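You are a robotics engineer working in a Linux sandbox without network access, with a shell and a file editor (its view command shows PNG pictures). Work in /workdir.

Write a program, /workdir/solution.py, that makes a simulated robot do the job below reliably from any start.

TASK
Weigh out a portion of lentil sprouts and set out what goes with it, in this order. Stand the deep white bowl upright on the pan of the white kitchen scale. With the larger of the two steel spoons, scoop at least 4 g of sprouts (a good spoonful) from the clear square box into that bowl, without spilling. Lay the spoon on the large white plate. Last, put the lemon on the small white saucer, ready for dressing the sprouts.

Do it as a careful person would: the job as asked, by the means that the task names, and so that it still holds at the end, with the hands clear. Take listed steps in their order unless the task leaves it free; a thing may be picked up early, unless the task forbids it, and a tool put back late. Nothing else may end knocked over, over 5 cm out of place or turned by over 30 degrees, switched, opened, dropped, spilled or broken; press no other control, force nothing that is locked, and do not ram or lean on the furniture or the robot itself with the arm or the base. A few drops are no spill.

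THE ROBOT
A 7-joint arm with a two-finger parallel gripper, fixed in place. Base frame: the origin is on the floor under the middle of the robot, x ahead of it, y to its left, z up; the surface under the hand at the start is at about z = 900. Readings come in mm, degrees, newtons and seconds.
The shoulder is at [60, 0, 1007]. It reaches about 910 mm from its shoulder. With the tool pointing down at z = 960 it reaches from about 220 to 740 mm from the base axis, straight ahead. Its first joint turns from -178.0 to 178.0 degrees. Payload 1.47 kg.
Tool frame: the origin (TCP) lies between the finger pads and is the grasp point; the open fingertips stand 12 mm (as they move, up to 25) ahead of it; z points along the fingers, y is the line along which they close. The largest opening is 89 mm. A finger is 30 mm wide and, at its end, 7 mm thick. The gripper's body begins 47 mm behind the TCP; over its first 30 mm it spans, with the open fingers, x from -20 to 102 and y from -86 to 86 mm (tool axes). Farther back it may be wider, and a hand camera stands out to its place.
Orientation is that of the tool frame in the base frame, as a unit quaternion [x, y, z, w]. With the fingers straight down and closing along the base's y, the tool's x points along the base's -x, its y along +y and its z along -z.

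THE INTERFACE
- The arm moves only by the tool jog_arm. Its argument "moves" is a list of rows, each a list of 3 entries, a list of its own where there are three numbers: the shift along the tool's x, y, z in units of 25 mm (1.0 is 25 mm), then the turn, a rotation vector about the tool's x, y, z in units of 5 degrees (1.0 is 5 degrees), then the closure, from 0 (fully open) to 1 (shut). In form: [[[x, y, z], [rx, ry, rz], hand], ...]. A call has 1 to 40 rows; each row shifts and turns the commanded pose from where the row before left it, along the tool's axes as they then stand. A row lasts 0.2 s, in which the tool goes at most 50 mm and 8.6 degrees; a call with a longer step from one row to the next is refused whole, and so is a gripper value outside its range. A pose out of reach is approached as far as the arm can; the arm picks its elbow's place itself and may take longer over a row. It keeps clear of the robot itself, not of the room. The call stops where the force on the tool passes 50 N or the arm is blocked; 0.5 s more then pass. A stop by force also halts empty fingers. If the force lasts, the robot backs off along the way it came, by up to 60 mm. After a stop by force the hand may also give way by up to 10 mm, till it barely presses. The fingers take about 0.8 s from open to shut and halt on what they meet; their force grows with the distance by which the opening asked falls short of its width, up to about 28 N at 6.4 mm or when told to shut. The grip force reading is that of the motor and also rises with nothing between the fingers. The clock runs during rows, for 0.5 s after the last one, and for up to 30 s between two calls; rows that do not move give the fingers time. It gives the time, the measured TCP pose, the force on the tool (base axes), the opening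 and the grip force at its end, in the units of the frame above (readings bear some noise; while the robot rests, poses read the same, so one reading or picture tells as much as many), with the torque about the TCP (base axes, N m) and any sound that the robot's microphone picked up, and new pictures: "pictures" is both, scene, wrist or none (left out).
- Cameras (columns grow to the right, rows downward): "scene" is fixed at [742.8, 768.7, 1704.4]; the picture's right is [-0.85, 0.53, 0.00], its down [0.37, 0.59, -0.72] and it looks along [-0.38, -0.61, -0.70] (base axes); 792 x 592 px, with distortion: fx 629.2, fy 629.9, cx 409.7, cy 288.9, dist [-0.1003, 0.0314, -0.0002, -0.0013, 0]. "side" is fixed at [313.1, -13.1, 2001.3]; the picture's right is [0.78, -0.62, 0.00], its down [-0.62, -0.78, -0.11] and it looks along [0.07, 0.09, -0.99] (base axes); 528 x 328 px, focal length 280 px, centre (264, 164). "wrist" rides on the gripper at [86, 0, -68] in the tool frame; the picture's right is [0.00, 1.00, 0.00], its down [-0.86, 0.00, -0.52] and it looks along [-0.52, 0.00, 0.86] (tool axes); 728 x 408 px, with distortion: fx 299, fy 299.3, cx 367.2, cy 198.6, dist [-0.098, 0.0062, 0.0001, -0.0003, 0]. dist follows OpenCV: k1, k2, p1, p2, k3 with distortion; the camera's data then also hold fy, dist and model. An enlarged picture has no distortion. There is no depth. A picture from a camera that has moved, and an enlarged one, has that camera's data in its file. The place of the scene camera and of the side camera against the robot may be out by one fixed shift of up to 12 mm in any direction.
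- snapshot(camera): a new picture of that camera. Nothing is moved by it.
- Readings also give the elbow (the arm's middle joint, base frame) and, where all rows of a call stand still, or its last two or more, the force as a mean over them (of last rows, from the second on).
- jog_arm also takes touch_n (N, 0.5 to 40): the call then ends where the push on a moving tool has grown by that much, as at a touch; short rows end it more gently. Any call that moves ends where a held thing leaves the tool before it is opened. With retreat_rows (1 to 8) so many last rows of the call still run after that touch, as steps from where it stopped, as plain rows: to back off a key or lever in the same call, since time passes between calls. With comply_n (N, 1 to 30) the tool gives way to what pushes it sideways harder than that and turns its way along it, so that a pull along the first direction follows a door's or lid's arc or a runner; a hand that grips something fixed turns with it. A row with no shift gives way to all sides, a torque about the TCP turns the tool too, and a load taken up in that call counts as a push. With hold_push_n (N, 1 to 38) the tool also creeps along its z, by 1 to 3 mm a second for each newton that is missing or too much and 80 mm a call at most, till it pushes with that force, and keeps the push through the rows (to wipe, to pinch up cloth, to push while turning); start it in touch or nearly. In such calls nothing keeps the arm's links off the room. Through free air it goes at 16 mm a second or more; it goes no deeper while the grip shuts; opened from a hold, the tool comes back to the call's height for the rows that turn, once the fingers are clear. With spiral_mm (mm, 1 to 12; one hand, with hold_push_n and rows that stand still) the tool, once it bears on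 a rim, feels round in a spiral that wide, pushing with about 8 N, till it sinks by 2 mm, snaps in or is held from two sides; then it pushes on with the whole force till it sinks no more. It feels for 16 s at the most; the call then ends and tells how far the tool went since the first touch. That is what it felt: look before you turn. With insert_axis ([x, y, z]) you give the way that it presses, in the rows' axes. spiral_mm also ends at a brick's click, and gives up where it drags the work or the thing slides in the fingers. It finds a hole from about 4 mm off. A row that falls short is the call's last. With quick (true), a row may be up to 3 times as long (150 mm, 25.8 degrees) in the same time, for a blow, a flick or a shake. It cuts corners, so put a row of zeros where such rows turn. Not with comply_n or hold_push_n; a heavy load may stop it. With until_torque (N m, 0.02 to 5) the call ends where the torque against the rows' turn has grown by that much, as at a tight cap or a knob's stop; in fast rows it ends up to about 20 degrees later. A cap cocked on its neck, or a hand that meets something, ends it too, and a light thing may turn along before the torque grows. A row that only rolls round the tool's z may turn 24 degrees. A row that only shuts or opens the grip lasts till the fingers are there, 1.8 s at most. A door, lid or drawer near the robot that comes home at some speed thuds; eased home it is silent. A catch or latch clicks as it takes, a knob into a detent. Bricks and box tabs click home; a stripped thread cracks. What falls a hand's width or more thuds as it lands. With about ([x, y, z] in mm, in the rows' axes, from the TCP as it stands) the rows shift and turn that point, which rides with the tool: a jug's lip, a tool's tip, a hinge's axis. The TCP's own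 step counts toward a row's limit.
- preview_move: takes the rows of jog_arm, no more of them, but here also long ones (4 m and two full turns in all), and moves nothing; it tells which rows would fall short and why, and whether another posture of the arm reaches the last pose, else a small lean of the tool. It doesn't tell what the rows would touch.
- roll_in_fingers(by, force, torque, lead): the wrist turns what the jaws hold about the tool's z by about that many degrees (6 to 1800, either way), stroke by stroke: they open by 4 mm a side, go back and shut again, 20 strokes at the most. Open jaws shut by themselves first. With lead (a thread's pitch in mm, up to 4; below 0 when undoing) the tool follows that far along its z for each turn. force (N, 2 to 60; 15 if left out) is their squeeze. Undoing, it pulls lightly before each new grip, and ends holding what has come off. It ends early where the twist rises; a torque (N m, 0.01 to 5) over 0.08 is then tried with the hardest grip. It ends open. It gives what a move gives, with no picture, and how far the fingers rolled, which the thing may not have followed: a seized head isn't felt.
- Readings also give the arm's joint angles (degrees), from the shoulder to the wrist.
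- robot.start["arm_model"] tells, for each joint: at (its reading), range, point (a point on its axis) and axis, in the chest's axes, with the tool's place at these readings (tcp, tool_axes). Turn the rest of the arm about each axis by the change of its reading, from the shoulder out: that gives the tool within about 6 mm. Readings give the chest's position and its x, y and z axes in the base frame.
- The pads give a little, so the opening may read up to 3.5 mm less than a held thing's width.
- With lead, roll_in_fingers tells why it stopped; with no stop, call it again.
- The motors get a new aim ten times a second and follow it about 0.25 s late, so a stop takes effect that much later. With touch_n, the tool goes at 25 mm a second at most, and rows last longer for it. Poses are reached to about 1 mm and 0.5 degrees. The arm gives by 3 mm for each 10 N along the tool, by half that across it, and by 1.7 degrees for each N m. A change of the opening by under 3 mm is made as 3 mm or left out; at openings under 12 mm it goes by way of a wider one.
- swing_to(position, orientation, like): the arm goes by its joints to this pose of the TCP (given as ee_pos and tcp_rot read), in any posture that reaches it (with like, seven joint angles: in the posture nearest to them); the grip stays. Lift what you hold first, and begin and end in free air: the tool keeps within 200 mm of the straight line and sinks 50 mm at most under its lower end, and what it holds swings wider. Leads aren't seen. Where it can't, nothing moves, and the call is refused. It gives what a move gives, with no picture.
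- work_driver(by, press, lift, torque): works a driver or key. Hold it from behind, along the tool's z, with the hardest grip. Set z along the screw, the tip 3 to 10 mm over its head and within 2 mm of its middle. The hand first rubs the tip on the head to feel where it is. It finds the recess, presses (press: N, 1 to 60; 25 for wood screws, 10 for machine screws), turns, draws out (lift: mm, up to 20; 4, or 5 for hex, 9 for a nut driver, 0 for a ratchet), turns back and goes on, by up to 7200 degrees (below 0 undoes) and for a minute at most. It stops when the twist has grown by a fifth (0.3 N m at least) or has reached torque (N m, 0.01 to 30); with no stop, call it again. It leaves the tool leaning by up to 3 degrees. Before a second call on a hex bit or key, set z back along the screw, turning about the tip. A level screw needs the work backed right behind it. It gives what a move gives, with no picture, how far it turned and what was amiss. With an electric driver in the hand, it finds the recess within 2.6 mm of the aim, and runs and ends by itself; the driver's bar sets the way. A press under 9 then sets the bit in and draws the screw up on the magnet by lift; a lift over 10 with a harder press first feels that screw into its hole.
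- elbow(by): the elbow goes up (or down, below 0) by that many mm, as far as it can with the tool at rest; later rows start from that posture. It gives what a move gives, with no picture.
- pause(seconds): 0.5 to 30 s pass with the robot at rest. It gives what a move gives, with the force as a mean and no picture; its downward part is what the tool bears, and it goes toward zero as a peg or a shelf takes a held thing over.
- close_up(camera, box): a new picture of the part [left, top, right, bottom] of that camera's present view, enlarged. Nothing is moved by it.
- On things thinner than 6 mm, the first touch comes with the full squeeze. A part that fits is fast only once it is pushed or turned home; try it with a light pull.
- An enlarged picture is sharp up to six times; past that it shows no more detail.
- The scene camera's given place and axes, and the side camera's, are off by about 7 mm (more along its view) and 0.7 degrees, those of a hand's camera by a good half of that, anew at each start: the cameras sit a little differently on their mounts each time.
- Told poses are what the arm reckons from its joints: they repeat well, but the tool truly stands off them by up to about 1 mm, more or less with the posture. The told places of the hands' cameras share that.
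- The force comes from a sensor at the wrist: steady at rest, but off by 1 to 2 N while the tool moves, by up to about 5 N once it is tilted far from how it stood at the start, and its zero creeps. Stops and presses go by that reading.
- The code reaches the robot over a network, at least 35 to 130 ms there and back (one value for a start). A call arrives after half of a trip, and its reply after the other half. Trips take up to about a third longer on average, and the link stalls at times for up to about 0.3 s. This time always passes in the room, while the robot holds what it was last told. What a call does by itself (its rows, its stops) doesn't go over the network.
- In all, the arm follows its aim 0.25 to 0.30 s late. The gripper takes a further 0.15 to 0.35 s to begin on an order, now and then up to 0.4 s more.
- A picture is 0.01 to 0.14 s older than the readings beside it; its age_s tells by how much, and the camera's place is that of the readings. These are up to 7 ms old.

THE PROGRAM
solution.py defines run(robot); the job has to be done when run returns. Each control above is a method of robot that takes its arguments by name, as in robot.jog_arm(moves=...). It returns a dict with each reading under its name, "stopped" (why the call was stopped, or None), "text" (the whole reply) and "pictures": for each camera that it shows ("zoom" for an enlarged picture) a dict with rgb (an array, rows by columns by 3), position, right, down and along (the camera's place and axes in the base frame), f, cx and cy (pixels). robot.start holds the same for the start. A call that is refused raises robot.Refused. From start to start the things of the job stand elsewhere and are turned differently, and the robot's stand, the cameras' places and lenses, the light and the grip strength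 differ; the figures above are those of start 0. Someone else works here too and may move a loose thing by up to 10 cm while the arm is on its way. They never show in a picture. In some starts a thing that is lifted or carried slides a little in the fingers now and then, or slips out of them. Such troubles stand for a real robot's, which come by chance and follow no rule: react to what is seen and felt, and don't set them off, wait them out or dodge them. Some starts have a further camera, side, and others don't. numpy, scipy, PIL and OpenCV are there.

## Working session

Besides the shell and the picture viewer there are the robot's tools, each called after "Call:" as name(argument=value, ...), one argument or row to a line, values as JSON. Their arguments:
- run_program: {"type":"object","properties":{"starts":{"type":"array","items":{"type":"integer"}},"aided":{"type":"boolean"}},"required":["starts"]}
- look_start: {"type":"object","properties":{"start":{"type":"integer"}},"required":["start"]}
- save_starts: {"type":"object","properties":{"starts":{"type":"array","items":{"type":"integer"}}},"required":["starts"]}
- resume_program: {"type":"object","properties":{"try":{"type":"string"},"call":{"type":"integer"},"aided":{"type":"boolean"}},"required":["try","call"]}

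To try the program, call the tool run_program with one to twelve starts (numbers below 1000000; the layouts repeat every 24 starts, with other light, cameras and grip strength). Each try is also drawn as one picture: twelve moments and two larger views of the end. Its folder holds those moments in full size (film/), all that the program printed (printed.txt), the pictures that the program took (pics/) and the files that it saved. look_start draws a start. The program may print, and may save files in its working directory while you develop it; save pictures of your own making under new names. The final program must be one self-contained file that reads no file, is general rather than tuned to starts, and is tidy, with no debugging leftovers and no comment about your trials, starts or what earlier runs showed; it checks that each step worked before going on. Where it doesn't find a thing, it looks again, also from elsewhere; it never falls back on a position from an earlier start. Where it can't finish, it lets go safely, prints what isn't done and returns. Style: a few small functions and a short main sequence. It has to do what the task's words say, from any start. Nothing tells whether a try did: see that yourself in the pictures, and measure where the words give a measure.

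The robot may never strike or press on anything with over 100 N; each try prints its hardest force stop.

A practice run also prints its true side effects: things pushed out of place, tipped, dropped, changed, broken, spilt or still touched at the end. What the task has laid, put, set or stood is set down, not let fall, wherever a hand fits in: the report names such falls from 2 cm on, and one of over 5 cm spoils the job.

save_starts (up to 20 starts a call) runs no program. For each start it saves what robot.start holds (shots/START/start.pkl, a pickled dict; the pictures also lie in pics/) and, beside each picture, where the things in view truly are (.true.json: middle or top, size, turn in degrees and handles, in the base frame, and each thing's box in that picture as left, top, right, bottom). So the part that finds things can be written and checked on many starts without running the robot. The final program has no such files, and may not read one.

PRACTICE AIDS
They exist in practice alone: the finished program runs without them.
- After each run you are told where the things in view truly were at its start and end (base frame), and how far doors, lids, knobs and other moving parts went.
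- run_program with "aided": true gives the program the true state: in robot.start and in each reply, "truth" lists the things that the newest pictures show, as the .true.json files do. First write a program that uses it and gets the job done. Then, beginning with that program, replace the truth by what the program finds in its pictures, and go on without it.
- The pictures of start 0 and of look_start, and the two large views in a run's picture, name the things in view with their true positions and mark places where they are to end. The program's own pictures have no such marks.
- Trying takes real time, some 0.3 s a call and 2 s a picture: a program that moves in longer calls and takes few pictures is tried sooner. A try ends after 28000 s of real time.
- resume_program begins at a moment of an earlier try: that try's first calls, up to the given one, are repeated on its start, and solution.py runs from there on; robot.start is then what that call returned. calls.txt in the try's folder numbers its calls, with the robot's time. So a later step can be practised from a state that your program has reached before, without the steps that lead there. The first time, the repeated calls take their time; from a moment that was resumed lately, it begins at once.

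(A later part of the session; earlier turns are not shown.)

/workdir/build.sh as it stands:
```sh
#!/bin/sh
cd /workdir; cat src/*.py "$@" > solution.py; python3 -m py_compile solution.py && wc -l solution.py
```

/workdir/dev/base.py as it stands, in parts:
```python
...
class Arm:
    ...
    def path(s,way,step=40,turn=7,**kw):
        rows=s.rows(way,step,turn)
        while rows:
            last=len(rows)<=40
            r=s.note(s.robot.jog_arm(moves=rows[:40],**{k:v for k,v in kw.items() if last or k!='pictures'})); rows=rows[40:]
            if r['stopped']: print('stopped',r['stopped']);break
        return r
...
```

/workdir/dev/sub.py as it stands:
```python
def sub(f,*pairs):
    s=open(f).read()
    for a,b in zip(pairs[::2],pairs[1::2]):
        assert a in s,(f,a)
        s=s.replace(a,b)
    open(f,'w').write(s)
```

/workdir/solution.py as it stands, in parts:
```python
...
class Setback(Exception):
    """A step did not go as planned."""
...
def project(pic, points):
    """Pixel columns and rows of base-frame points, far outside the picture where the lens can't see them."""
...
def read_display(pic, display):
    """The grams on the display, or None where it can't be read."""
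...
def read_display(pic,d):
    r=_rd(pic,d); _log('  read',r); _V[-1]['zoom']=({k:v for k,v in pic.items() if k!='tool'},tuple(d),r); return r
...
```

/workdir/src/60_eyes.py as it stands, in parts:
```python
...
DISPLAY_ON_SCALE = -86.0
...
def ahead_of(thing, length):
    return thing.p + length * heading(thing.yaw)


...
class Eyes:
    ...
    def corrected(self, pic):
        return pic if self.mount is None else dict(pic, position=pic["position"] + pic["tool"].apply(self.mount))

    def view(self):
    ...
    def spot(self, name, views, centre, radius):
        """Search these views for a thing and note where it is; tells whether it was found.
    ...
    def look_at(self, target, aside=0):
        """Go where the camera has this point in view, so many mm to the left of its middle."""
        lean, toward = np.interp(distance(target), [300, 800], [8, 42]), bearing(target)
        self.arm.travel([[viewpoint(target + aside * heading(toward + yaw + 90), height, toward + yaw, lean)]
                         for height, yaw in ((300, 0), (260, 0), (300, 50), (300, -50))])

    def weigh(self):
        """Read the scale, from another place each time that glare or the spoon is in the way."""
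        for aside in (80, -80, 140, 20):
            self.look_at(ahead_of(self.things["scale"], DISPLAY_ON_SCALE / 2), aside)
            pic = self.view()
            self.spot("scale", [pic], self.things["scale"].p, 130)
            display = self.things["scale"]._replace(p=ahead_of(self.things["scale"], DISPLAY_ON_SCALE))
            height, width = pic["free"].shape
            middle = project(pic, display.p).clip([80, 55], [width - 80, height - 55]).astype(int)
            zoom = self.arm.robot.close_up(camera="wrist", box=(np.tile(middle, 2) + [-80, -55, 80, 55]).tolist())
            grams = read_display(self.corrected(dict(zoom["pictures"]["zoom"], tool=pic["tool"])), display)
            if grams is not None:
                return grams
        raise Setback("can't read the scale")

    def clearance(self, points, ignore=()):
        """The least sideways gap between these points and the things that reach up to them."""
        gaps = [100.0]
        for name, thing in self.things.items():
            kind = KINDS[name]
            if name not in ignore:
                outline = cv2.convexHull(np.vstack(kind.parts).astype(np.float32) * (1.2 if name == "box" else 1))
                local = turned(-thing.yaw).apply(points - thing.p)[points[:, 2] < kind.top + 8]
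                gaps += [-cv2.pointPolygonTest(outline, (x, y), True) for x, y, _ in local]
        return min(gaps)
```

Call:
run_program(
  starts=[148,62,72,112,97],
  aided=true,
)

```text
start 148: the program ran to its end; ended at 215 s after 143 calls; force stops 0; side effects: none; picture: runs/030_start148/film.png
truly, at the start (base frame, mm): cereal bowl middle [419.0, 184.0, 934.0], turned 136.0 degrees; kitchen scale pan top [583.0, 397.0, 918.0], turned -45.0 degrees; spoon middle [194.0, 371.0, 909.0], turned -148.0 degrees; sprout box middle [367.0, 509.0, 933.0], turned -45.0 degrees; side plate middle [22.0, 537.0, 910.0], turned 138.0 degrees; lemon middle [330.0, 320.0, 928.0], turned -120.0 degrees; saucer middle [197.0, 684.0, 909.0], turned -149.0 degrees; kitchen scale tare button middle [549.0, 284.0, 919.0], slid to -0.0 (shut 0.0, open 2.0); kitchen scale middle [570.0, 384.0, 909.0], turned -45.0 degrees
truly, at the end (base frame, mm): cereal bowl middle [585.0, 400.0, 952.0], turned 68.0 degrees; kitchen scale pan top [583.0, 397.0, 918.0], turned -45.0 degrees; spoon middle [23.0, 536.0, 922.0], turned 94.0 degrees; sprout box middle [367.0, 509.0, 933.0], turned -45.0 degrees; side plate middle [22.0, 537.0, 910.0], turned 138.0 degrees; lemon middle [198.0, 686.0, 932.0], turned -98.0 degrees; saucer middle [197.0, 684.0, 909.0], turned -149.0 degrees; bottle cap middle [205.0, 903.0, 1086.0], turned -25.0 degrees; oil bottle middle [205.0, 903.0, 996.0], turned -25.0 degrees; box lid middle [509.0, 792.0, 905.0], turned -45.0 degrees
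truly, parts that move: kitchen scale tare button slides from 0 (shut) to 2 (open) mm: -0 at the start, -0 to -0 on the way, -0 at the end; kettle switch turns from 0 (shut) to 14 (open) degrees: 0 at the start, 0 to 0 on the way, 0 at the end; dial turns from 0 (shut) to 355 (open) degrees: 0 at the start, 0 to 0 on the way, 0 at the end; kettle lid turns from 0 (shut) to 82 (open) degrees: -0 at the start, -0 to -0 on the way, -0 at the end; left bowl cupboard door turns from 0 (shut) to 108 (open) degrees: 0 at the start, 0 to 0 on the way, 0 at the end
6 g of sprouts in the bowl
Done.

start 62: the program ran to its end; ended at 196 s after 145 calls; force stops 0; side effects: none; picture: runs/030_start62/film.png
truly, at the start (base frame, mm): cereal bowl middle [372.0, -239.0, 934.0], turned 59.0 degrees; kitchen scale pan top [643.0, -182.0, 918.0], turned -90.0 degrees; spoon middle [370.0, 30.0, 909.0], turned 0.0 degrees; sprout box middle [570.0, 50.0, 933.0], turned -90.0 degrees; side plate middle [370.0, 250.0, 910.0], turned -90.0 degrees; lemon middle [356.0, -45.0, 928.0], turned 21.0 degrees; saucer middle [567.0, 309.0, 909.0], turned -99.0 degrees; bottle cap middle [734.0, 443.0, 1086.0], turned -70.0 degrees; oil bottle middle [734.0, 443.0, 996.0], turned -70.0 degrees
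truly, at the end (base frame, mm): cereal bowl middle [646.0, -182.0, 952.0], turned 0.0 degrees; kitchen scale pan top [643.0, -182.0, 918.0], turned -90.0 degrees; spoon middle [372.0, 253.0, 923.0], turned 39.0 degrees; sprout box middle [570.0, 50.0, 933.0], turned -90.0 degrees; side plate middle [370.0, 250.0, 910.0], turned -90.0 degrees; lemon middle [563.0, 307.0, 932.0], turned 29.0 degrees; saucer middle [567.0, 309.0, 909.0], turned -99.0 degrees; bottle cap middle [734.0, 443.0, 1086.0], turned -70.0 degrees; oil bottle middle [734.0, 443.0, 996.0], turned -70.0 degrees; tumbler middle [600.0, 650.0, 946.0], turned -90.0 degrees; box lid middle [870.0, 150.0, 905.0], turned -90.0 degrees
truly, parts that move: kitchen scale tare button slides from 0 (shut) to 2 (open) mm: -0 at the start, -0 to -0 on the way, -0 at the end; dial turns from 0 (shut) to 355 (open) degrees: 0 at the start, 0 to 0 on the way, 0 at the end; kettle switch turns from 0 (shut) to 14 (open) degrees: 0 at the start, 0 to 0 on the way, 0 at the end
7 g of sprouts in the bowl
Done.

start 72: the program ran to its end; ended at 202 s after 145 calls; force stops 0; side effects: none; picture: runs/030_start72/film.png
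truly, at the start (base frame, mm): cereal bowl middle [369.0, -221.0, 934.0], turned -104.0 degrees; kitchen scale pan top [643.0, -182.0, 918.0], turned -90.0 degrees; spoon middle [370.0, 30.0, 909.0], turned 0.0 degrees; sprout box middle [570.0, 50.0, 933.0], turned -90.0 degrees; side plate middle [391.0, 477.0, 910.0], turned -77.0 degrees; lemon middle [406.0, -50.0, 928.0], turned -163.0 degrees; saucer middle [557.0, 246.0, 909.0], turned -105.0 degrees; kitchen scale tare button middle [539.0, -237.0, 919.0], slid to -0.0 (shut 0.0, open 2.0); kitchen scale middle [625.0, -182.0, 909.0], turned -90.0 degrees
truly, at the end (base frame, mm): cereal bowl middle [646.0, -181.0, 952.0], turned -165.0 degrees; kitchen scale pan top [643.0, -182.0, 918.0], turned -90.0 degrees; spoon middle [392.0, 479.0, 923.0], turned 55.0 degrees; sprout box middle [570.0, 50.0, 933.0], turned -90.0 degrees; side plate middle [391.0, 477.0, 910.0], turned -77.0 degrees; lemon middle [559.0, 246.0, 932.0], turned -149.0 degrees; saucer middle [557.0, 246.0, 909.0], turned -105.0 degrees; bottle cap middle [734.0, 443.0, 1086.0], turned -70.0 degrees; oil bottle middle [734.0, 443.0, 996.0], turned -70.0 degrees; box lid middle [870.0, 150.0, 905.0], turned -90.0 degrees
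truly, parts that move: kitchen scale tare button slides from 0 (shut) to 2 (open) mm: -0 at the start, -0 to -0 on the way, -0 at the end; kettle switch turns from 0 (shut) to 14 (open) degrees: 0 at the start, 0 to 0 on the way, 0 at the end; dial turns from 0 (shut) to 355 (open) degrees: 0 at the start, 0 to 0 on the way, 0 at the end; kettle lid turns from 0 (shut) to 82 (open) degrees: -0 at the start, -0 to -0 on the way, -0 at the end; top counter drawer slides from 0 (shut) to 475 (open) mm: 0 at the start, 0 to 0 on the way, 0 at the end; mill head turns from 0 (shut) to 360 (open) degrees: 0 at the start, 0 to 0 on the way, 0 at the end
7 g of sprouts in the bowl
Done.

start 112: the program ran to its end; ended at 208 s after 143 calls; force stops 0; side effects: none; picture: runs/030_start112/film.png
truly, at the start (base frame, mm): cereal bowl middle [401.0, -80.0, 934.0], turned 1.0 degrees; kitchen scale pan top [643.0, -32.0, 918.0], turned -90.0 degrees; spoon middle [381.0, 250.0, 909.0], turned -111.0 degrees; sprout box middle [570.0, 200.0, 933.0], turned -90.0 degrees; side plate middle [359.0, 597.0, 910.0], turned -78.0 degrees; lemon middle [330.0, 83.0, 928.0], turned 154.0 degrees; saucer middle [654.0, 402.0, 909.0], turned 90.0 degrees; kitchen scale tare button middle [539.0, -87.0, 919.0], slid to -0.0 (shut 0.0, open 2.0); sponge middle [550.0, -395.0, 916.0]; kitchen scale middle [625.0, -32.0, 909.0], turned -90.0 degrees; kettle switch middle [748.0, -304.0, 938.0], turned to 0.0 degrees (shut 0.0, open 14.0); kettle lid middle [858.0, -308.0, 1115.0], turned to -0.0 degrees (shut 0.0, open 82.0); kettle middle [843.0, -332.0, 1014.0], turned -120.0 degrees; dial middle [850.0, -100.0, 948.0], turned to 0.0 degrees (shut 0.0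, open 355.0); kitchen timer middle [850.0, -100.0, 917.0], turned -90.0 degrees
truly, at the end (base frame, mm): cereal bowl middle [648.0, -28.0, 952.0], turned -65.0 degrees; kitchen scale pan top [643.0, -32.0, 918.0], turned -90.0 degrees; spoon middle [358.0, 600.0, 922.0], turned 63.0 degrees; sprout box middle [570.0, 200.0, 933.0], turned -90.0 degrees; side plate middle [359.0, 597.0, 910.0], turned -78.0 degrees; lemon middle [656.0, 406.0, 932.0], turned -146.0 degrees; saucer middle [654.0, 402.0, 909.0], turned 90.0 degrees; bottle cap middle [734.0, 593.0, 1086.0], turned -70.0 degrees; oil bottle middle [734.0, 593.0, 996.0], turned -70.0 degrees; box lid middle [870.0, 300.0, 905.0], turned -90.0 degrees; kitchen scale middle [625.0, -32.0, 909.0], turned -90.0 degrees
truly, parts that move: kitchen scale tare button slides from 0 (shut) to 2 (open) mm: -0 at the start, -0 to -0 on the way, -0 at the end; kettle switch turns from 0 (shut) to 14 (open) degrees: 0 at the start, 0 to 0 on the way, 0 at the end; kettle lid turns from 0 (shut) to 82 (open) degrees: -0 at the start, -0 to -0 on the way, -0 at the end; dial turns from 0 (shut) to 355 (open) degrees: 0 at the start, 0 to 0 on the way, 0 at the end; left bowl cupboard door turns from 0 (shut) to 108 (open) degrees: 0 at the start, 0 to 0 on the way, 0 at the end; top counter drawer slides from 0 (shut) to 475 (open) mm: 0 at the start, 0 to 0 on the way, 0 at the end; second counter drawer slides from 0 (shut) to 475 (open) mm: 0 at the start, 0 to 0 on the way, 0 at the end; cupboard lamp switch rocker turns from -7 (shut) to 7 (open) degrees: -7 at the start, -7 to -7 on the way, -7 at the end
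8 g of sprouts in the bowl
Done.

start 97: the program ran to its end; ended at 205 s after 144 calls; force stops 0; side effects: none; picture: runs/030_start97/film.png
truly, at the start (base frame, mm): cereal bowl middle [370.0, -250.0, 934.0], turned -90.0 degrees; kitchen scale pan top [643.0, -232.0, 918.0], turned -90.0 degrees; spoon middle [366.0, 0.0, 909.0], turned 139.0 degrees; sprout box middle [570.0, 0.0, 933.0], turned -90.0 degrees; side plate middle [362.0, 432.0, 910.0], turned -140.0 degrees; lemon middle [390.0, -120.0, 928.0], turned 0.0 degrees; saucer middle [667.0, 209.0, 909.0], turned 74.0 degrees; kitchen scale tare button middle [539.0, -287.0, 919.0], slid to -0.0 (shut 0.0, open 2.0)
truly, at the end (base frame, mm): cereal bowl middle [649.0, -230.0, 952.0], turned -151.0 degrees; kitchen scale pan top [643.0, -232.0, 918.0], turned -90.0 degrees; spoon middle [361.0, 433.0, 922.0], turned 56.0 degrees; sprout box middle [570.0, 0.0, 933.0], turned -90.0 degrees; side plate middle [362.0, 432.0, 910.0], turned -140.0 degrees; lemon middle [663.0, 210.0, 932.0], turned 22.0 degrees; saucer middle [667.0, 209.0, 909.0], turned 74.0 degrees; bottle cap middle [734.0, 393.0, 1086.0], turned -70.0 degrees; oil bottle middle [734.0, 393.0, 996.0], turned -70.0 degrees; box lid middle [870.0, 100.0, 905.0], turned -90.0 degrees
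truly, parts that move: kitchen scale tare button slides from 0 (shut) to 2 (open) mm: -0 at the start, -0 to -0 on the way, -0 at the end; kettle switch turns from 0 (shut) to 14 (open) degrees: 0 at the start, 0 to 0 on the way, 0 at the end; dial turns from 0 (shut) to 355 (open) degrees: 0 at the start, 0 to 0 on the way, 0 at the end; kettle lid turns from 0 (shut) to 82 (open) degrees: -0 at the start, -0 to -0 on the way, -0 at the end
8 g of sprouts in the bowl
Done.
```

```bash
cd /workdir && for s in 148 62 97; do echo == $s; grep -E "see|read|SETBACK" runs/030_start$s/log.txt | awk '{printf "%s |", $0} END {print ""}' | sed 's/  */ /g'; done; ./build.sh && awk 'length>120' solution.py; python3 -m pyflakes solution.py 2>/dev/null; python3 - <<'EOF'
import ast,re
s=open('/workdir/solution.py').read(); t=ast.parse(s)
names=[n.name for n in ast.walk(t) if isinstance(n,(ast.FunctionDef,ast.ClassDef))]+[x.id for n in t.body if isinstance(n,ast.Assign) for x in n.targets if isinstance(x,ast.Name)]
print('unused:',[n for n in names if len(re.findall(r'\b'+n+r'\b',s))<2])
print([l for l in s.splitlines() if re.search(r'truth|open\(|pickle|start \d|trial',l)])
EOF
cp solution.py dev/final2.py
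```

```text
== 148
 see bowl r680 v7 0.77 [419. 183.] 0.0 err [-0. -1.] | see scale r680 v7 0.78 [570. 381.] 45 err [-0. -3.] | see display r10 v7 0.00 [639. 428.] 97 err None | see spoon r680 v7 0.43 [196. 372.] 213 err [2. 1.] | see box r680 v7 0.34 [370. 509.] 46 err [3. 0.] | see plate r680 v7 0.69 [ 24. 536.] 0.0 err [ 2. -1.] | see lemon r680 v7 0.75 [330. 316.] 63 err [-0. -4.] | see saucer r680 v7 0.75 [197. 678.] 0.0 err [ 0. -6.] | see bowl r130 v8 0.79 [419. 180.] 0.0 err [-0. -4.] | see bowl r30 v9 0.69 [421. 179.] 0.0 err [ 2. -5.] | see scale r130 v10 0.88 [570. 385.] 45 err [-0. 1.] | see scale r30 v11 0.87 [570. 385.] 45 err [-0. 1.] | see bowl on scale r130 v12 0.63 [583. 396.] 0.0 err [-2. -4.] | see scale r130 v13 0.74 [570. 382.] 45 err [ 0. -2.] | read 333 | see spoon r130 v14 0.51 [196. 372.] 213 err [2. 1.] | see spoon r30 v15 0.50 [195. 372.] 212 err [1. 1.] | see box r130 v16 0.44 [364. 507.] 49 err [-3. -2.] | see box r30 v17 0.48 [369. 510.] 41 err [2. 1.] | see bowl on scale r130 v18 0.71 [584. 397.] 0.0 err [-1. -3.] | see bowl on scale r30 v19 0.73 [588. 397.] 0.0 err [ 3. -3.] | see scale r130 v20 0.64 [569. 384.] 45 err [-1. -0.] | read 339 | see plate r130 v21 0.70 [ 24. 537.] 0.0 err [ 2. -0.] | see plate r30 v22 0.65 [ 23. 535.] 0.0 err [ 1. -2.] | see spoon on plate r130 v23 0.51 [ 24. 533.] 94 err [ 1. -3.] | see lemon r130 v24 0.85 [330. 316.] 57 err [-0. -4.] | see lemon r30 v25 0.85 [329. 315.] 57 err [-1. -5.] | see saucer r130 v26 0.68 [197. 681.] 0.0 err [ 0. -3.] | see saucer r30 v27 0.66 [197. 681.] 0.0 err [ 0. -3.] | see lemon r130 v28 0.67 [200. 681.] 73 err [ 2. -5.] |
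== 62
 see bowl r680 v7 0.67 [ 371. -239.] 0.0 err [-1. 0.] | see scale r680 v7 0.71 [ 622. -180.] 0 err [-3. 2.] | see display r10 v7 0.00 [ 722. -173.] 59 err None | see spoon r680 v7 0.66 [367. 30.] 1 err [-3. 0.] | see box r680 v7 0.72 [566. 51.] 90 err [-4. 1.] | see plate r680 v7 0.66 [369. 251.] 0.0 err [-1. 1.] | see lemon r680 v7 0.84 [360. -43.] 24 err [4. 2.] | see saucer r680 v7 0.87 [564. 309.] 0.0 err [-3. -0.] | see bowl r130 v8 0.81 [ 371. -241.] 0.0 err [-1. -2.] | see bowl r30 v9 0.73 [ 369. -241.] 0.0 err [-3. -2.] | see scale r130 v10 0.61 [ 625. -181.] 0 err [-0. 1.] | see scale r30 v11 0.49 [ 625. -181.] 0 err [-0. 1.] | see bowl on scale r130 v12 0.65 [ 647. -183.] 0.0 err [ 1. -1.] | see scale r130 v13 0.71 [ 626. -182.] 0 err [ 1. -0.] | read 333 | see spoon r130 v14 0.70 [366. 29.] 0 err [-4. -1.] | see spoon r30 v15 0.61 [365. 29.] 0 err [-5. -1.] | see box r130 v16 0.74 [566. 52.] 88 err [-4. 2.] | see box r30 v17 0.47 [571. 51.] 89 err [1. 1.] | see bowl on scale r130 v18 0.76 [ 646. -185.] 0.0 err [-0. -3.] | see bowl on scale r30 v19 0.76 [ 646. -184.] 0.0 err [ 0. -2.] | see scale r130 v20 0.62 [ 626. -181.] 0 err [1. 1.] | read 340 | see plate r130 v21 0.80 [370. 250.] 0.0 err [-0. -0.] | see plate r30 v22 0.64 [368. 250.] 0.0 err [-2. -0.] | see spoon on plate r130 v23 0.74 [370. 251.] 39 err [-2. -2.] | see lemon r130 v24 0.88 [359. -45.] 23 err [3. 0.] | see lemon r30 v25 0.90 [358. -45.] 23 err [2. 0.] | see saucer r130 v26 0.71 [566. 307.] 0.0 err [-1. -2.] | see saucer r30 v27 0.70 [564. 307.] 0.0 err [-3. -2.] | see lemon r130 v28 0.86 [567. 309.] 30 err [4. 2.] |
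== 97
 see bowl r680 v7 0.86 [ 368. -248.] 0.0 err [-2. 2.] | see scale r680 v7 0.79 [ 620. -230.] 0 err [-5. 2.] | see display r10 v7 0.00 [ 717. -214.] 56 err None | see spoon r680 v7 0.73 [366. -1.] 140 err [-0. -1.] | see box r680 v7 0.73 [565. 1.] 90 err [-5. 1.] | see plate r680 v7 0.84 [361. 429.] 0.0 err [-1. -3.] | see lemon r680 v7 0.87 [ 391. -119.] 1 err [1. 1.] | see saucer r680 v7 0.89 [662. 207.] 0.0 err [-5. -2.] | see bowl r130 v8 0.81 [ 370. -247.] 0.0 err [-0. 3.] | see bowl r30 v9 0.74 [ 371. -249.] 0.0 err [1. 1.] | see scale r130 v10 0.59 [ 629. -229.] 0 err [4. 3.] | see scale r30 v11 0.60 [ 629. -229.] 0 err [4. 3.] | see bowl on scale r130 v12 0.62 [ 651. -229.] 0.0 err [2. 1.] | see scale r130 v13 0.70 [ 626. -228.] 0 err [1. 4.] | read 333 | see spoon r130 v14 0.75 [367. -1.] 140 err [ 1. -1.] | see spoon r30 v15 0.72 [368. -2.] 140 err [ 2. -2.] | see box r130 v16 0.76 [567. 6.] 89 err [-3. 6.] | see box r30 v17 0.62 [572. 4.] 89 err [2. 4.] | see bowl on scale r130 v18 0.67 [ 650. -225.] 0.0 err [1. 5.] | see bowl on scale r30 v19 0.71 [ 652. -230.] 0.0 err [3. 0.] | see scale r130 v20 0.47 [ 624. -223.] 69 err [-1. 9.] | read 341 | see plate r130 v21 0.85 [360. 434.] 0.0 err [-2. 2.] | see plate r30 v22 0.81 [360. 433.] 0.0 err [-2. 1.] | see spoon on plate r130 v23 0.69 [356. 432.] 56 err [-5. -1.] | see lemon r130 v24 0.89 [ 393. -117.] -1 err [3. 3.] | see lemon r30 v25 0.90 [ 393. -117.] -1 err [3. 3.] | see saucer r130 v26 0.72 [665. 212.] 0.0 err [-2. 3.] | see saucer r30 v27 0.73 [664. 212.] 0.0 err [-3. 3.] | see lemon r130 v28 0.85 [666. 216.] 22 err [3. 6.] |
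867 solution.py
unused: []
[]
```

```bash
cd /workdir && python3 - <<'EOF'
import sys; sys.path.insert(0,'dev')
from sub import sub
s=open('src/60_eyes.py').read()
a=s.index('    def weigh(self):'); b=s.index('    def clearance(')
s=s[:a]+'''    def read_scale(self, pic):
        scale = self.things["scale"]
        display = scale._replace(p=ahead_of(scale, DISPLAY_ON_SCALE))
        height, width = pic["free"].shape
        middle = project(pic, display.p).clip([80, 55], [width - 80, height - 55]).astype(int)
        zoom = self.arm.robot.close_up(camera="wrist", box=(np.tile(middle, 2) + [-80, -55, 80, 55]).tolist())
        return read_display(self.corrected(dict(zoom["pictures"]["zoom"], tool=pic["tool"])), display)

    def weigh(self):
        """Read the scale, from another place each time that glare or the spoon is in the way."""
        scale = self.things["scale"]
        for aside in (80, -80, 140, 20):
            self.look_at(ahead_of(scale, DISPLAY_ON_SCALE / 2), aside)
            pic = self.view()
            self.spot("scale", [pic], scale.p, 130)
            grams = self.read_scale(pic)
            if grams is not None:
                return grams
            self.things["scale"] = scale
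        raise Setback("can't read the scale")

'''+s[b:]
open('src/60_eyes.py','w').write(s)
EOF
./build.sh && awk 'length>120' solution.py; cp solution.py dev/final2.py
```

```text
873 solution.py
```

Call:
run_program(
  starts=[153,154,155,156,157,158,159,160,161,162,163,164],
)

```text
start 153: the program ran to its end; ended at 214 s after 145 calls; force stops 0; side effects: none; picture: runs/031_start153/film.png
truly, at the start (base frame, mm): cereal bowl middle [380.0, 156.0, 934.0], turned 62.0 degrees; kitchen scale pan top [583.0, 397.0, 918.0], turned -45.0 degrees; spoon middle [226.0, 360.0, 909.0], turned -150.0 degrees; sprout box middle [368.0, 509.0, 933.0], turned -45.0 degrees; side plate middle [85.0, 509.0, 910.0], turned -45.0 degrees; lemon middle [325.0, 297.0, 928.0], turned 45.0 degrees; saucer middle [185.0, 693.0, 909.0], turned 144.0 degrees; kitchen scale tare button middle [549.0, 284.0, 919.0], slid to -0.0 (shut 0.0, open 2.0); kitchen scale middle [571.0, 384.0, 909.0], turned -45.0 degrees
truly, at the end (base frame, mm): cereal bowl middle [584.0, 400.0, 952.0], turned -8.0 degrees; kitchen scale pan top [583.0, 397.0, 918.0], turned -45.0 degrees; spoon middle [86.0, 508.0, 923.0], turned 87.0 degrees; sprout box middle [368.0, 509.0, 933.0], turned -45.0 degrees; side plate middle [85.0, 509.0, 910.0], turned -45.0 degrees; lemon middle [186.0, 688.0, 932.0], turned 76.0 degrees; saucer middle [185.0, 693.0, 909.0], turned 144.0 degrees; bottle cap middle [205.0, 903.0, 1086.0], turned -25.0 degrees; oil bottle middle [205.0, 903.0, 996.0], turned -25.0 degrees; box lid middle [509.0, 792.0, 905.0], turned -45.0 degrees
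truly, parts that move: kitchen scale tare button slides from 0 (shut) to 2 (open) mm: -0 at the start, -0 to -0 on the way, -0 at the end; kettle switch turns from 0 (shut) to 14 (open) degrees: 0 at the start, 0 to 0 on the way, 0 at the end; dial turns from 0 (shut) to 355 (open) degrees: 0 at the start, 0 to 0 on the way, 0 at the end; kettle lid turns from 0 (shut) to 82 (open) degrees: -0 at the start, -0 to -0 on the way, -0 at the end
8 g of sprouts in the bowl
Done.

start 154: the program ran to its end; ended at 203 s after 144 calls; force stops 0; side effects: none; picture: runs/031_start154/film.png
truly, at the start (base frame, mm): cereal bowl middle [501.0, 104.0, 934.0], turned 169.0 degrees; kitchen scale pan top [654.0, 326.0, 918.0], turned -45.0 degrees; spoon middle [261.0, 393.0, 909.0], turned -42.0 degrees; sprout box middle [438.0, 439.0, 933.0], turned -45.0 degrees; side plate middle [-6.0, 570.0, 910.0], turned 119.0 degrees; lemon middle [308.0, 192.0, 928.0], turned -57.0 degrees; saucer middle [268.0, 656.0, 909.0], turned 138.0 degrees; kitchen scale tare button middle [619.0, 214.0, 919.0], slid to -0.0 (shut 0.0, open 2.0)
truly, at the end (base frame, mm): cereal bowl middle [656.0, 327.0, 952.0], turned 105.0 degrees; kitchen scale pan top [654.0, 326.0, 918.0], turned -45.0 degrees; spoon middle [-6.0, 570.0, 922.0], turned 98.0 degrees; sprout box middle [438.0, 439.0, 933.0], turned -45.0 degrees; side plate middle [-6.0, 570.0, 910.0], turned 119.0 degrees; lemon middle [269.0, 658.0, 932.0], turned -105.0 degrees; saucer middle [268.0, 656.0, 909.0], turned 138.0 degrees; bottle cap middle [276.0, 832.0, 1086.0], turned -25.0 degrees; oil bottle middle [276.0, 832.0, 996.0], turned -25.0 degrees; tumbler middle [35.0, 884.0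, 946.0], turned -45.0 degrees; box lid middle [580.0, 721.0, 905.0], turned -45.0 degrees
truly, parts that move: kitchen scale tare button slides from 0 (shut) to 2 (open) mm: -0 at the start, -0 to -0 on the way, -0 at the end; kettle switch turns from 0 (shut) to 14 (open) degrees: 0 at the start, 0 to 0 on the way, 0 at the end; dial turns from 0 (shut) to 355 (open) degrees: 0 at the start, 0 to 0 on the way, 0 at the end; kettle lid turns from 0 (shut) to 82 (open) degrees: -0 at the start, -0 to -0 on the way, -0 at the end; left bowl cupboard door turns from 0 (shut) to 108 (open) degrees: 0 at the start, 0 to 0 on the way, 0 at the end; top counter drawer slides from 0 (shut) to 475 (open) mm: 0 at the start, 0 to 0 on the way, 0 at the end; second counter drawer slides from 0 (shut) to 475 (open) mm: 0 at the start, 0 to 0 on the way, 0 at the end
7 g of sprouts in the bowl
Done.

start 155: the program ran to its end; ended at 206 s after 143 calls; force stops 0; side effects: none; picture: runs/031_start155/film.png
truly, at the start (base frame, mm): cereal bowl middle [404.0, -239.0, 934.0], turned -80.0 degrees; kitchen scale pan top [643.0, -182.0, 918.0], turned -90.0 degrees; spoon middle [356.0, 83.0, 909.0], turned -9.0 degrees; sprout box middle [570.0, 50.0, 933.0], turned -90.0 degrees; side plate middle [337.0, 387.0, 910.0], turned -13.0 degrees; lemon middle [405.0, -51.0, 928.0], turned -84.0 degrees; saucer middle [567.0, 284.0, 909.0], turned -96.0 degrees; kitchen scale tare button middle [539.0, -237.0, 919.0], slid to -0.0 (shut 0.0, open 2.0); kitchen scale middle [625.0, -182.0, 909.0], turned -90.0 degrees
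truly, at the end (base frame, mm): cereal bowl middle [648.0, -180.0, 952.0], turned -141.0 degrees; kitchen scale pan top [643.0, -182.0, 918.0], turned -90.0 degrees; spoon middle [339.0, 388.0, 922.0], turned 51.0 degrees; sprout box middle [570.0, 50.0, 933.0], turned -90.0 degrees; side plate middle [337.0, 387.0, 910.0], turned -13.0 degrees; lemon middle [573.0, 281.0, 932.0], turned 38.0 degrees; saucer middle [567.0, 284.0, 909.0], turned -96.0 degrees; bottle cap middle [734.0, 443.0, 1086.0], turned -70.0 degrees; oil bottle middle [734.0, 443.0, 996.0], turned -70.0 degrees; box lid middle [870.0, 150.0, 905.0], turned -90.0 degrees
truly, parts that move: kitchen scale tare button slides from 0 (shut) to 2 (open) mm: -0 at the start, -0 to -0 on the way, -0 at the end; kettle switch turns from 0 (shut) to 14 (open) degrees: 0 at the start, 0 to 0 on the way, 0 at the end; dial turns from 0 (shut) to 355 (open) degrees: 0 at the start, 0 to 0 on the way, 0 at the end; kettle lid turns from 0 (shut) to 82 (open) degrees: -0 at the start, -0 to -0 on the way, -0 at the end; left bowl cupboard door turns from 0 (shut) to 108 (open) degrees: 0 at the start, 0 to 0 on the way, 0 at the end; top counter drawer slides from 0 (shut) to 475 (open) mm: 0 at the start, 0 to 0 on the way, 0 at the end
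8 g of sprouts in the bowl
Done.

start 156: the program ran to its end; ended at 204 s after 143 calls; force stops 0; side effects: none; picture: runs/031_start156/film.png
truly, at the start (base frame, mm): cereal bowl middle [432.0, 258.0, 934.0], turned 66.0 degrees; kitchen scale pan top [619.0, 432.0, 918.0], turned -45.0 degrees; spoon middle [223.0, 410.0, 909.0], turned 68.0 degrees; sprout box middle [403.0, 545.0, 933.0], turned -45.0 degrees; side plate middle [114.0, 572.0, 910.0], turned 124.0 degrees; lemon middle [336.0, 359.0, 928.0], turned -133.0 degrees; saucer middle [274.0, 760.0, 909.0], turned 74.0 degrees; kitchen scale tare button middle [584.0, 320.0, 919.0], slid to -0.0 (shut 0.0, open 2.0)
truly, at the end (base frame, mm): cereal bowl middle [617.0, 439.0, 952.0], turned -7.0 degrees; kitchen scale pan top [619.0, 432.0, 918.0], turned -45.0 degrees; spoon middle [112.0, 577.0, 922.0], turned 85.0 degrees; sprout box middle [403.0, 545.0, 933.0], turned -45.0 degrees; side plate middle [114.0, 572.0, 910.0], turned 124.0 degrees; lemon middle [273.0, 764.0, 932.0], turned -106.0 degrees; saucer middle [274.0, 760.0, 909.0], turned 74.0 degrees; bottle cap middle [240.0, 938.0, 1086.0], turned -25.0 degrees; oil bottle middle [240.0, 938.0, 996.0], turned -25.0 degrees; box lid middle [544.0, 828.0, 905.0], turned -45.0 degrees
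truly, parts that move: kitchen scale tare button slides from 0 (shut) to 2 (open) mm: -0 at the start, -0 to -0 on the way, -0 at the end; kettle switch turns from 0 (shut) to 14 (open) degrees: 0 at the start, 0 to 0 on the way, 0 at the end; dial turns from 0 (shut) to 355 (open) degrees: 0 at the start, 0 to 0 on the way, 0 at the end; kettle lid turns from 0 (shut) to 82 (open) degrees: -0 at the start, -0 to -0 on the way, -0 at the end
8 g of sprouts in the bowl
Done.

start 157: the program ran to its end; ended at 210 s after 143 calls; force stops 0; side effects: none; picture: runs/031_start157/film.png
truly, at the start (base frame, mm): cereal bowl middle [498.0, 120.0, 934.0], turned 39.0 degrees; kitchen scale pan top [654.0, 326.0, 918.0], turned -45.0 degrees; spoon middle [252.0, 286.0, 909.0], turned -127.0 degrees; sprout box middle [438.0, 438.0, 933.0], turned -45.0 degrees; side plate middle [123.0, 460.0, 910.0], turned 116.0 degrees; lemon middle [363.0, 258.0, 928.0], turned 89.0 degrees; saucer middle [363.0, 653.0, 909.0], turned -144.0 degrees; kitchen scale middle [641.0, 313.0, 909.0], turned -45.0 degrees; kitchen scale tare button middle [619.0, 214.0, 919.0], slid to -0.0 (shut 0.0, open 2.0)
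truly, at the end (base frame, mm): cereal bowl middle [656.0, 329.0, 952.0], turned -26.0 degrees; kitchen scale pan top [654.0, 326.0, 918.0], turned -45.0 degrees; spoon middle [121.0, 459.0, 922.0], turned 82.0 degrees; sprout box middle [438.0, 438.0, 933.0], turned -45.0 degrees; side plate middle [123.0, 460.0, 910.0], turned 116.0 degrees; lemon middle [360.0, 647.0, 932.0], turned 65.0 degrees; saucer middle [363.0, 653.0, 909.0], turned -144.0 degrees; bottle cap middle [276.0, 832.0, 1086.0], turned -25.0 degrees; oil bottle middle [276.0, 832.0, 996.0], turned -25.0 degrees; box lid middle [580.0, 721.0, 905.0], turned -45.0 degrees; kitchen scale middle [641.0, 313.0, 909.0], turned -45.0 degrees
truly, parts that move: kitchen scale tare button slides from 0 (shut) to 2 (open) mm: -0 at the start, -0 to -0 on the way, -0 at the end; dial turns from 0 (shut) to 355 (open) degrees: 0 at the start, 0 to 0 on the way, 0 at the end; kettle lid turns from 0 (shut) to 82 (open) degrees: -0 at the start, -0 to -0 on the way, -0 at the end; kettle switch turns from 0 (shut) to 14 (open) degrees: 0 at the start, 0 to 0 on the way, 0 at the end; left bowl cupboard door turns from 0 (shut) to 108 (open) degrees: 0 at the start, 0 to 0 on the way, 0 at the end; cupboard lamp switch rocker turns from -7 (shut) to 7 (open) degrees: -7 at the start, -7 to -7 on the way, -7 at the end
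8 g of sprouts in the bowl
Done.

start 158: the program ran to its end; ended at 264 s after 193 calls; force stops 0; side effects: none; picture: runs/031_start158/film.png
truly, at the start (base frame, mm): cereal bowl middle [372.0, -239.0, 934.0], turned 59.0 degrees; kitchen scale pan top [643.0, -182.0, 918.0], turned -90.0 degrees; spoon middle [370.0, 30.0, 909.0], turned 0.0 degrees; sprout box middle [570.0, 50.0, 933.0], turned -90.0 degrees; side plate middle [370.0, 250.0, 910.0], turned -90.0 degrees; lemon middle [356.0, -45.0, 928.0], turned 21.0 degrees; saucer middle [567.0, 309.0, 909.0], turned -99.0 degrees; kitchen scale tare button middle [539.0, -237.0, 919.0], slid to -0.0 (shut 0.0, open 2.0); kitchen scale middle [625.0, -182.0, 909.0], turned -90.0 degrees
truly, at the end (base frame, mm): cereal bowl middle [649.0, -179.0, 952.0], turned -2.0 degrees; kitchen scale pan top [643.0, -182.0, 918.0], turned -90.0 degrees; spoon middle [373.0, 249.0, 923.0], turned 39.0 degrees; sprout box middle [570.0, 50.0, 933.0], turned -90.0 degrees; side plate middle [370.0, 250.0, 910.0], turned -90.0 degrees; lemon middle [563.0, 304.0, 932.0], turned 30.0 degrees; saucer middle [567.0, 309.0, 909.0], turned -99.0 degrees; bottle cap middle [734.0, 443.0, 1086.0], turned -70.0 degrees; oil bottle middle [734.0, 443.0, 996.0], turned -70.0 degrees; tumbler middle [600.0, 650.0, 946.0], turned -90.0 degrees; box lid middle [870.0, 150.0, 905.0], turned -90.0 degrees
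truly, parts that move: kitchen scale tare button slides from 0 (shut) to 2 (open) mm: -0 at the start, -0 to -0 on the way, -0 at the end; dial turns from 0 (shut) to 355 (open) degrees: 0 at the start, 0 to 0 on the way, 0 at the end; kettle switch turns from 0 (shut) to 14 (open) degrees: 0 at the start, 0 to 0 on the way, 0 at the end
Setback: the bowl slid in the fingers
7 g of sprouts in the bowl
Done.

start 159: the program ran to its end; ended at 203 s after 143 calls; force stops 0; side effects: none; picture: runs/031_start159/film.png
truly, at the start (base frame, mm): cereal bowl middle [475.0, -174.0, 934.0], turned -172.0 degrees; kitchen scale pan top [643.0, -32.0, 918.0], turned -90.0 degrees; spoon middle [370.0, 180.0, 909.0], turned 0.0 degrees; sprout box middle [570.0, 200.0, 933.0], turned -90.0 degrees; side plate middle [372.0, 449.0, 910.0], turned -138.0 degrees; lemon middle [351.0, 113.0, 928.0], turned 173.0 degrees; saucer middle [620.0, 442.0, 909.0], turned 103.0 degrees; kitchen scale tare button middle [539.0, -87.0, 919.0], slid to -0.0 (shut 0.0, open 2.0)
truly, at the end (base frame, mm): cereal bowl middle [648.0, -27.0, 952.0], turned 129.0 degrees; kitchen scale pan top [643.0, -32.0, 918.0], turned -90.0 degrees; spoon middle [373.0, 453.0, 923.0], turned 55.0 degrees; sprout box middle [570.0, 200.0, 933.0], turned -90.0 degrees; side plate middle [372.0, 449.0, 910.0], turned -138.0 degrees; lemon middle [622.0, 446.0, 932.0], turned -140.0 degrees; saucer middle [620.0, 442.0, 909.0], turned 102.0 degrees; bottle cap middle [734.0, 593.0, 1086.0], turned -70.0 degrees; oil bottle middle [734.0, 593.0, 996.0], turned -70.0 degrees; box lid middle [870.0, 300.0, 905.0], turned -90.0 degrees
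truly, parts that move: kitchen scale tare button slides from 0 (shut) to 2 (open) mm: -0 at the start, -0 to -0 on the way, -0 at the end; kettle switch turns from 0 (shut) to 14 (open) degrees: 0 at the start, 0 to 0 on the way, 0 at the end; kettle lid turns from 0 (shut) to 82 (open) degrees: -0 at the start, -0 to -0 on the way, -0 at the end; dial turns from 0 (shut) to 355 (open) degrees: 0 at the start, 0 to 0 on the way, 0 at the end
7 g of sprouts in the bowl
Done.

start 160: the program ran to its end; ended at 264 s after 195 calls; force stops 0; side effects: none; picture: runs/031_start160/film.png
truly, at the start (base frame, mm): cereal bowl middle [401.0, -80.0, 934.0], turned 1.0 degrees; kitchen scale pan top [643.0, -32.0, 918.0], turned -90.0 degrees; spoon middle [381.0, 250.0, 909.0], turned -111.0 degrees; sprout box middle [570.0, 200.0, 933.0], turned -90.0 degrees; side plate middle [359.0, 597.0, 910.0], turned -78.0 degrees; lemon middle [330.0, 83.0, 928.0], turned 154.0 degrees; saucer middle [654.0, 402.0, 909.0], turned 90.0 degrees; kitchen scale tare button middle [539.0, -87.0, 919.0], slid to -0.0 (shut 0.0, open 2.0); kitchen scale middle [625.0, -32.0, 909.0], turned -90.0 degrees
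truly, at the end (base frame, mm): cereal bowl middle [647.0, -29.0, 952.0], turned -50.0 degrees; kitchen scale pan top [643.0, -32.0, 918.0], turned -90.0 degrees; spoon middle [358.0, 594.0, 922.0], turned 63.0 degrees; sprout box middle [570.0, 200.0, 933.0], turned -90.0 degrees; side plate middle [359.0, 597.0, 910.0], turned -78.0 degrees; lemon middle [655.0, 402.0, 932.0], turned -148.0 degrees; saucer middle [654.0, 402.0, 909.0], turned 90.0 degrees; bottle cap middle [734.0, 593.0, 1086.0], turned -70.0 degrees; oil bottle middle [734.0, 593.0, 996.0], turned -70.0 degrees; box lid middle [870.0, 300.0, 905.0], turned -90.0 degrees; kitchen scale middle [625.0, -32.0, 909.0], turned -90.0 degrees
truly, parts that move: kitchen scale tare button slides from 0 (shut) to 2 (open) mm: -0 at the start, -0 to -0 on the way, -0 at the end; kettle switch turns from 0 (shut) to 14 (open) degrees: 0 at the start, 0 to 0 on the way, 0 at the end; dial turns from 0 (shut) to 355 (open) degrees: 0 at the start, 0 to 0 on the way, 0 at the end; kettle lid turns from 0 (shut) to 82 (open) degrees: -0 at the start, -0 to -0 on the way, -0 at the end
Setback: the bowl slid in the fingers
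8 g of sprouts in the bowl
Done.

start 161: the program ran to its end; ended at 201 s after 145 calls; force stops 0; side effects: none; picture: runs/031_start161/film.png
truly, at the start (base frame, mm): cereal bowl middle [349.0, -187.0, 934.0], turned -177.0 degrees; kitchen scale pan top [643.0, -132.0, 918.0], turned -90.0 degrees; spoon middle [370.0, 80.0, 909.0], turned 0.0 degrees; sprout box middle [570.0, 100.0, 933.0], turned -90.0 degrees; side plate middle [382.0, 422.0, 910.0], turned 19.0 degrees; lemon middle [433.0, 166.0, 928.0], turned 87.0 degrees; saucer middle [629.0, 309.0, 909.0], turned 73.0 degrees; kitchen scale tare button middle [539.0, -187.0, 919.0], slid to -0.0 (shut 0.0, open 2.0); kitchen scale middle [625.0, -132.0, 909.0], turned -90.0 degrees
truly, at the end (base frame, mm): cereal bowl middle [649.0, -131.0, 952.0], turned 124.0 degrees; kitchen scale pan top [643.0, -132.0, 918.0], turned -90.0 degrees; spoon middle [382.0, 425.0, 923.0], turned 51.0 degrees; sprout box middle [570.0, 100.0, 933.0], turned -90.0 degrees; side plate middle [382.0, 422.0, 910.0], turned 19.0 degrees; lemon middle [630.0, 314.0, 932.0], turned -174.0 degrees; saucer middle [629.0, 309.0, 909.0], turned 73.0 degrees; bottle cap middle [734.0, 493.0, 1086.0], turned -70.0 degrees; oil bottle middle [734.0, 493.0, 996.0], turned -70.0 degrees; box lid middle [870.0, 200.0, 905.0], turned -90.0 degrees; kitchen scale middle [625.0, -132.0, 909.0], turned -90.0 degrees
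truly, parts that move: kitchen scale tare button slides from 0 (shut) to 2 (open) mm: -0 at the start, -0 to -0 on the way, -0 at the end; kettle switch turns from 0 (shut) to 14 (open) degrees: 0 at the start, 0 to 0 on the way, 0 at the end; dial turns from 0 (shut) to 355 (open) degrees: 0 at the start, 0 to 0 on the way, 0 at the end; kettle lid turns from 0 (shut) to 82 (open) degrees: -0 at the start, -0 to -0 on the way, -0 at the end; top counter drawer slides from 0 (shut) to 475 (open) mm: 0 at the start, 0 to 0 on the way, 0 at the end
6 g of sprouts in the bowl
Done.

start 162: the program ran to its end; ended at 203 s after 143 calls; force stops 0; side effects: none; picture: runs/031_start162/film.png
truly, at the start (base frame, mm): cereal bowl middle [478.0, 142.0, 934.0], turned 32.0 degrees; kitchen scale pan top [619.0, 362.0, 918.0], turned -45.0 degrees; spoon middle [222.0, 260.0, 909.0], turned 134.0 degrees; sprout box middle [403.0, 474.0, 933.0], turned -45.0 degrees; side plate middle [12.0, 549.0, 910.0], turned -165.0 degrees; lemon middle [381.0, 275.0, 928.0], turned -79.0 degrees; saucer middle [250.0, 658.0, 909.0], turned -60.0 degrees
truly, at the end (base frame, mm): cereal bowl middle [617.0, 367.0, 952.0], turned -28.0 degrees; kitchen scale pan top [619.0, 362.0, 918.0], turned -45.0 degrees; spoon middle [10.0, 550.0, 922.0], turned 94.0 degrees; sprout box middle [403.0, 474.0, 933.0], turned -45.0 degrees; side plate middle [12.0, 549.0, 910.0], turned -165.0 degrees; lemon middle [250.0, 659.0, 932.0], turned -104.0 degrees; saucer middle [250.0, 658.0, 909.0], turned -60.0 degrees; bottle cap middle [240.0, 868.0, 1086.0], turned -25.0 degrees; oil bottle middle [240.0, 868.0, 996.0], turned -25.0 degrees; box lid middle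 [544.0, 757.0, 905.0], turned -45.0 degrees
truly, parts that move: kitchen scale tare button slides from 0 (shut) to 2 (open) mm: -0 at the start, -0 to -0 on the way, -0 at the end; kettle switch turns from 0 (shut) to 14 (open) degrees: 0 at the start, 0 to 0 on the way, 0 at the end; dial turns from 0 (shut) to 355 (open) degrees: 0 at the start, 0 to 0 on the way, 0 at the end; kettle lid turns from 0 (shut) to 82 (open) degrees: -0 at the start, -0 to -0 on the way, -0 at the end; top counter drawer slides from 0 (shut) to 475 (open) mm: 0 at the start, 0 to 0 on the way, 0 at the end
6 g of sprouts in the bowl
Done.

start 163: the program ran to its end; ended at 201 s after 143 calls; force stops 0; side effects: none; picture: runs/031_start163/film.png
truly, at the start (base frame, mm): cereal bowl middle [386.0, 204.0, 934.0], turned 58.0 degrees; kitchen scale pan top [583.0, 397.0, 918.0], turned -45.0 degrees; spoon middle [181.0, 375.0, 909.0], turned 18.0 degrees; sprout box middle [367.0, 509.0, 933.0], turned -45.0 degrees; side plate middle [10.0, 544.0, 910.0], turned 150.0 degrees; lemon middle [225.0, 271.0, 928.0], turned -137.0 degrees; saucer middle [215.0, 686.0, 909.0], turned -134.0 degrees
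truly, at the end (base frame, mm): cereal bowl middle [586.0, 400.0, 952.0], turned -18.0 degrees; kitchen scale pan top [583.0, 397.0, 918.0], turned -45.0 degrees; spoon middle [11.0, 545.0, 922.0], turned 95.0 degrees; sprout box middle [367.0, 509.0, 933.0], turned -45.0 degrees; side plate middle [10.0, 545.0, 910.0], turned 150.0 degrees; lemon middle [215.0, 688.0, 932.0], turned -103.0 degrees; saucer middle [215.0, 686.0, 909.0], turned -134.0 degrees; bottle cap middle [205.0, 903.0, 1086.0], turned -25.0 degrees; oil bottle middle [205.0, 903.0, 996.0], turned -25.0 degrees; box lid middle [509.0, 792.0, 905.0], turned -45.0 degrees
truly, parts that move: kitchen scale tare button slides from 0 (shut) to 2 (open) mm: -0 at the start, -0 to -0 on the way, -0 at the end; kettle switch turns from 0 (shut) to 14 (open) degrees: 0 at the start, 0 to 0 on the way, 0 at the end; dial turns from 0 (shut) to 355 (open) degrees: 0 at the start, 0 to 0 on the way, 0 at the end; kettle lid turns from 0 (shut) to 82 (open) degrees: -0 at the start, -0 to -0 on the way, -0 at the end; left bowl cupboard door turns from 0 (shut) to 108 (open) degrees: 0 at the start, 0 to 0 on the way, 0 at the end
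6 g of sprouts in the bowl
Done.

start 164: the program ran to its end; ended at 200 s after 143 calls; force stops 0; side effects: none; picture: runs/031_start164/film.png
truly, at the start (base frame, mm): cereal bowl middle [445.0, -178.0, 934.0], turned -89.0 degrees; kitchen scale pan top [693.0, -132.0, 918.0], turned -90.0 degrees; spoon middle [382.0, 130.0, 909.0], turned 13.0 degrees; sprout box middle [620.0, 100.0, 933.0], turned -90.0 degrees; side plate middle [395.0, 458.0, 910.0], turned -22.0 degrees; lemon middle [388.0, 3.0, 928.0], turned 7.0 degrees; saucer middle [705.0, 323.0, 909.0], turned 157.0 degrees; kitchen scale tare button middle [589.0, -187.0, 919.0], slid to -0.0 (shut 0.0, open 2.0); kitchen scale middle [675.0, -132.0, 909.0], turned -90.0 degrees
truly, at the end (base frame, mm): cereal bowl middle [697.0, -132.0, 952.0], turned -156.0 degrees; kitchen scale pan top [693.0, -132.0, 918.0], turned -90.0 degrees; spoon middle [397.0, 461.0, 922.0], turned 56.0 degrees; sprout box middle [620.0, 100.0, 933.0], turned -90.0 degrees; side plate middle [395.0, 458.0, 910.0], turned -22.0 degrees; lemon middle [700.0, 320.0, 932.0], turned 28.0 degrees; saucer middle [705.0, 323.0, 909.0], turned 157.0 degrees; bottle cap middle [784.0, 493.0, 1086.0], turned -70.0 degrees; oil bottle middle [784.0, 493.0, 996.0], turned -70.0 degrees; box lid middle [920.0, 200.0, 905.0], turned -90.0 degrees; kitchen scale middle [675.0, -132.0, 909.0], turned -90.0 degrees
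truly, parts that move: kitchen scale tare button slides from 0 (shut) to 2 (open) mm: -0 at the start, -0 to -0 on the way, -0 at the end; kettle switch turns from 0 (shut) to 14 (open) degrees: 0 at the start, 0 to 0 on the way, 0 at the end; dial turns from 0 (shut) to 355 (open) degrees: 0 at the start, 0 to 0 on the way, 0 at the end; kettle lid turns from 0 (shut) to 82 (open) degrees: -0 at the start, -0 to -0 on the way, -0 at the end; left bowl cupboard door turns from 0 (shut) to 108 (open) degrees: 0 at the start, 0 to 0 on the way, 0 at the end; cupboard lamp switch rocker turns from -7 (shut) to 7 (open) degrees: -7 at the start, -7 to -7 on the way, -7 at the end
8 g of sprouts in the bowl
Done.
```

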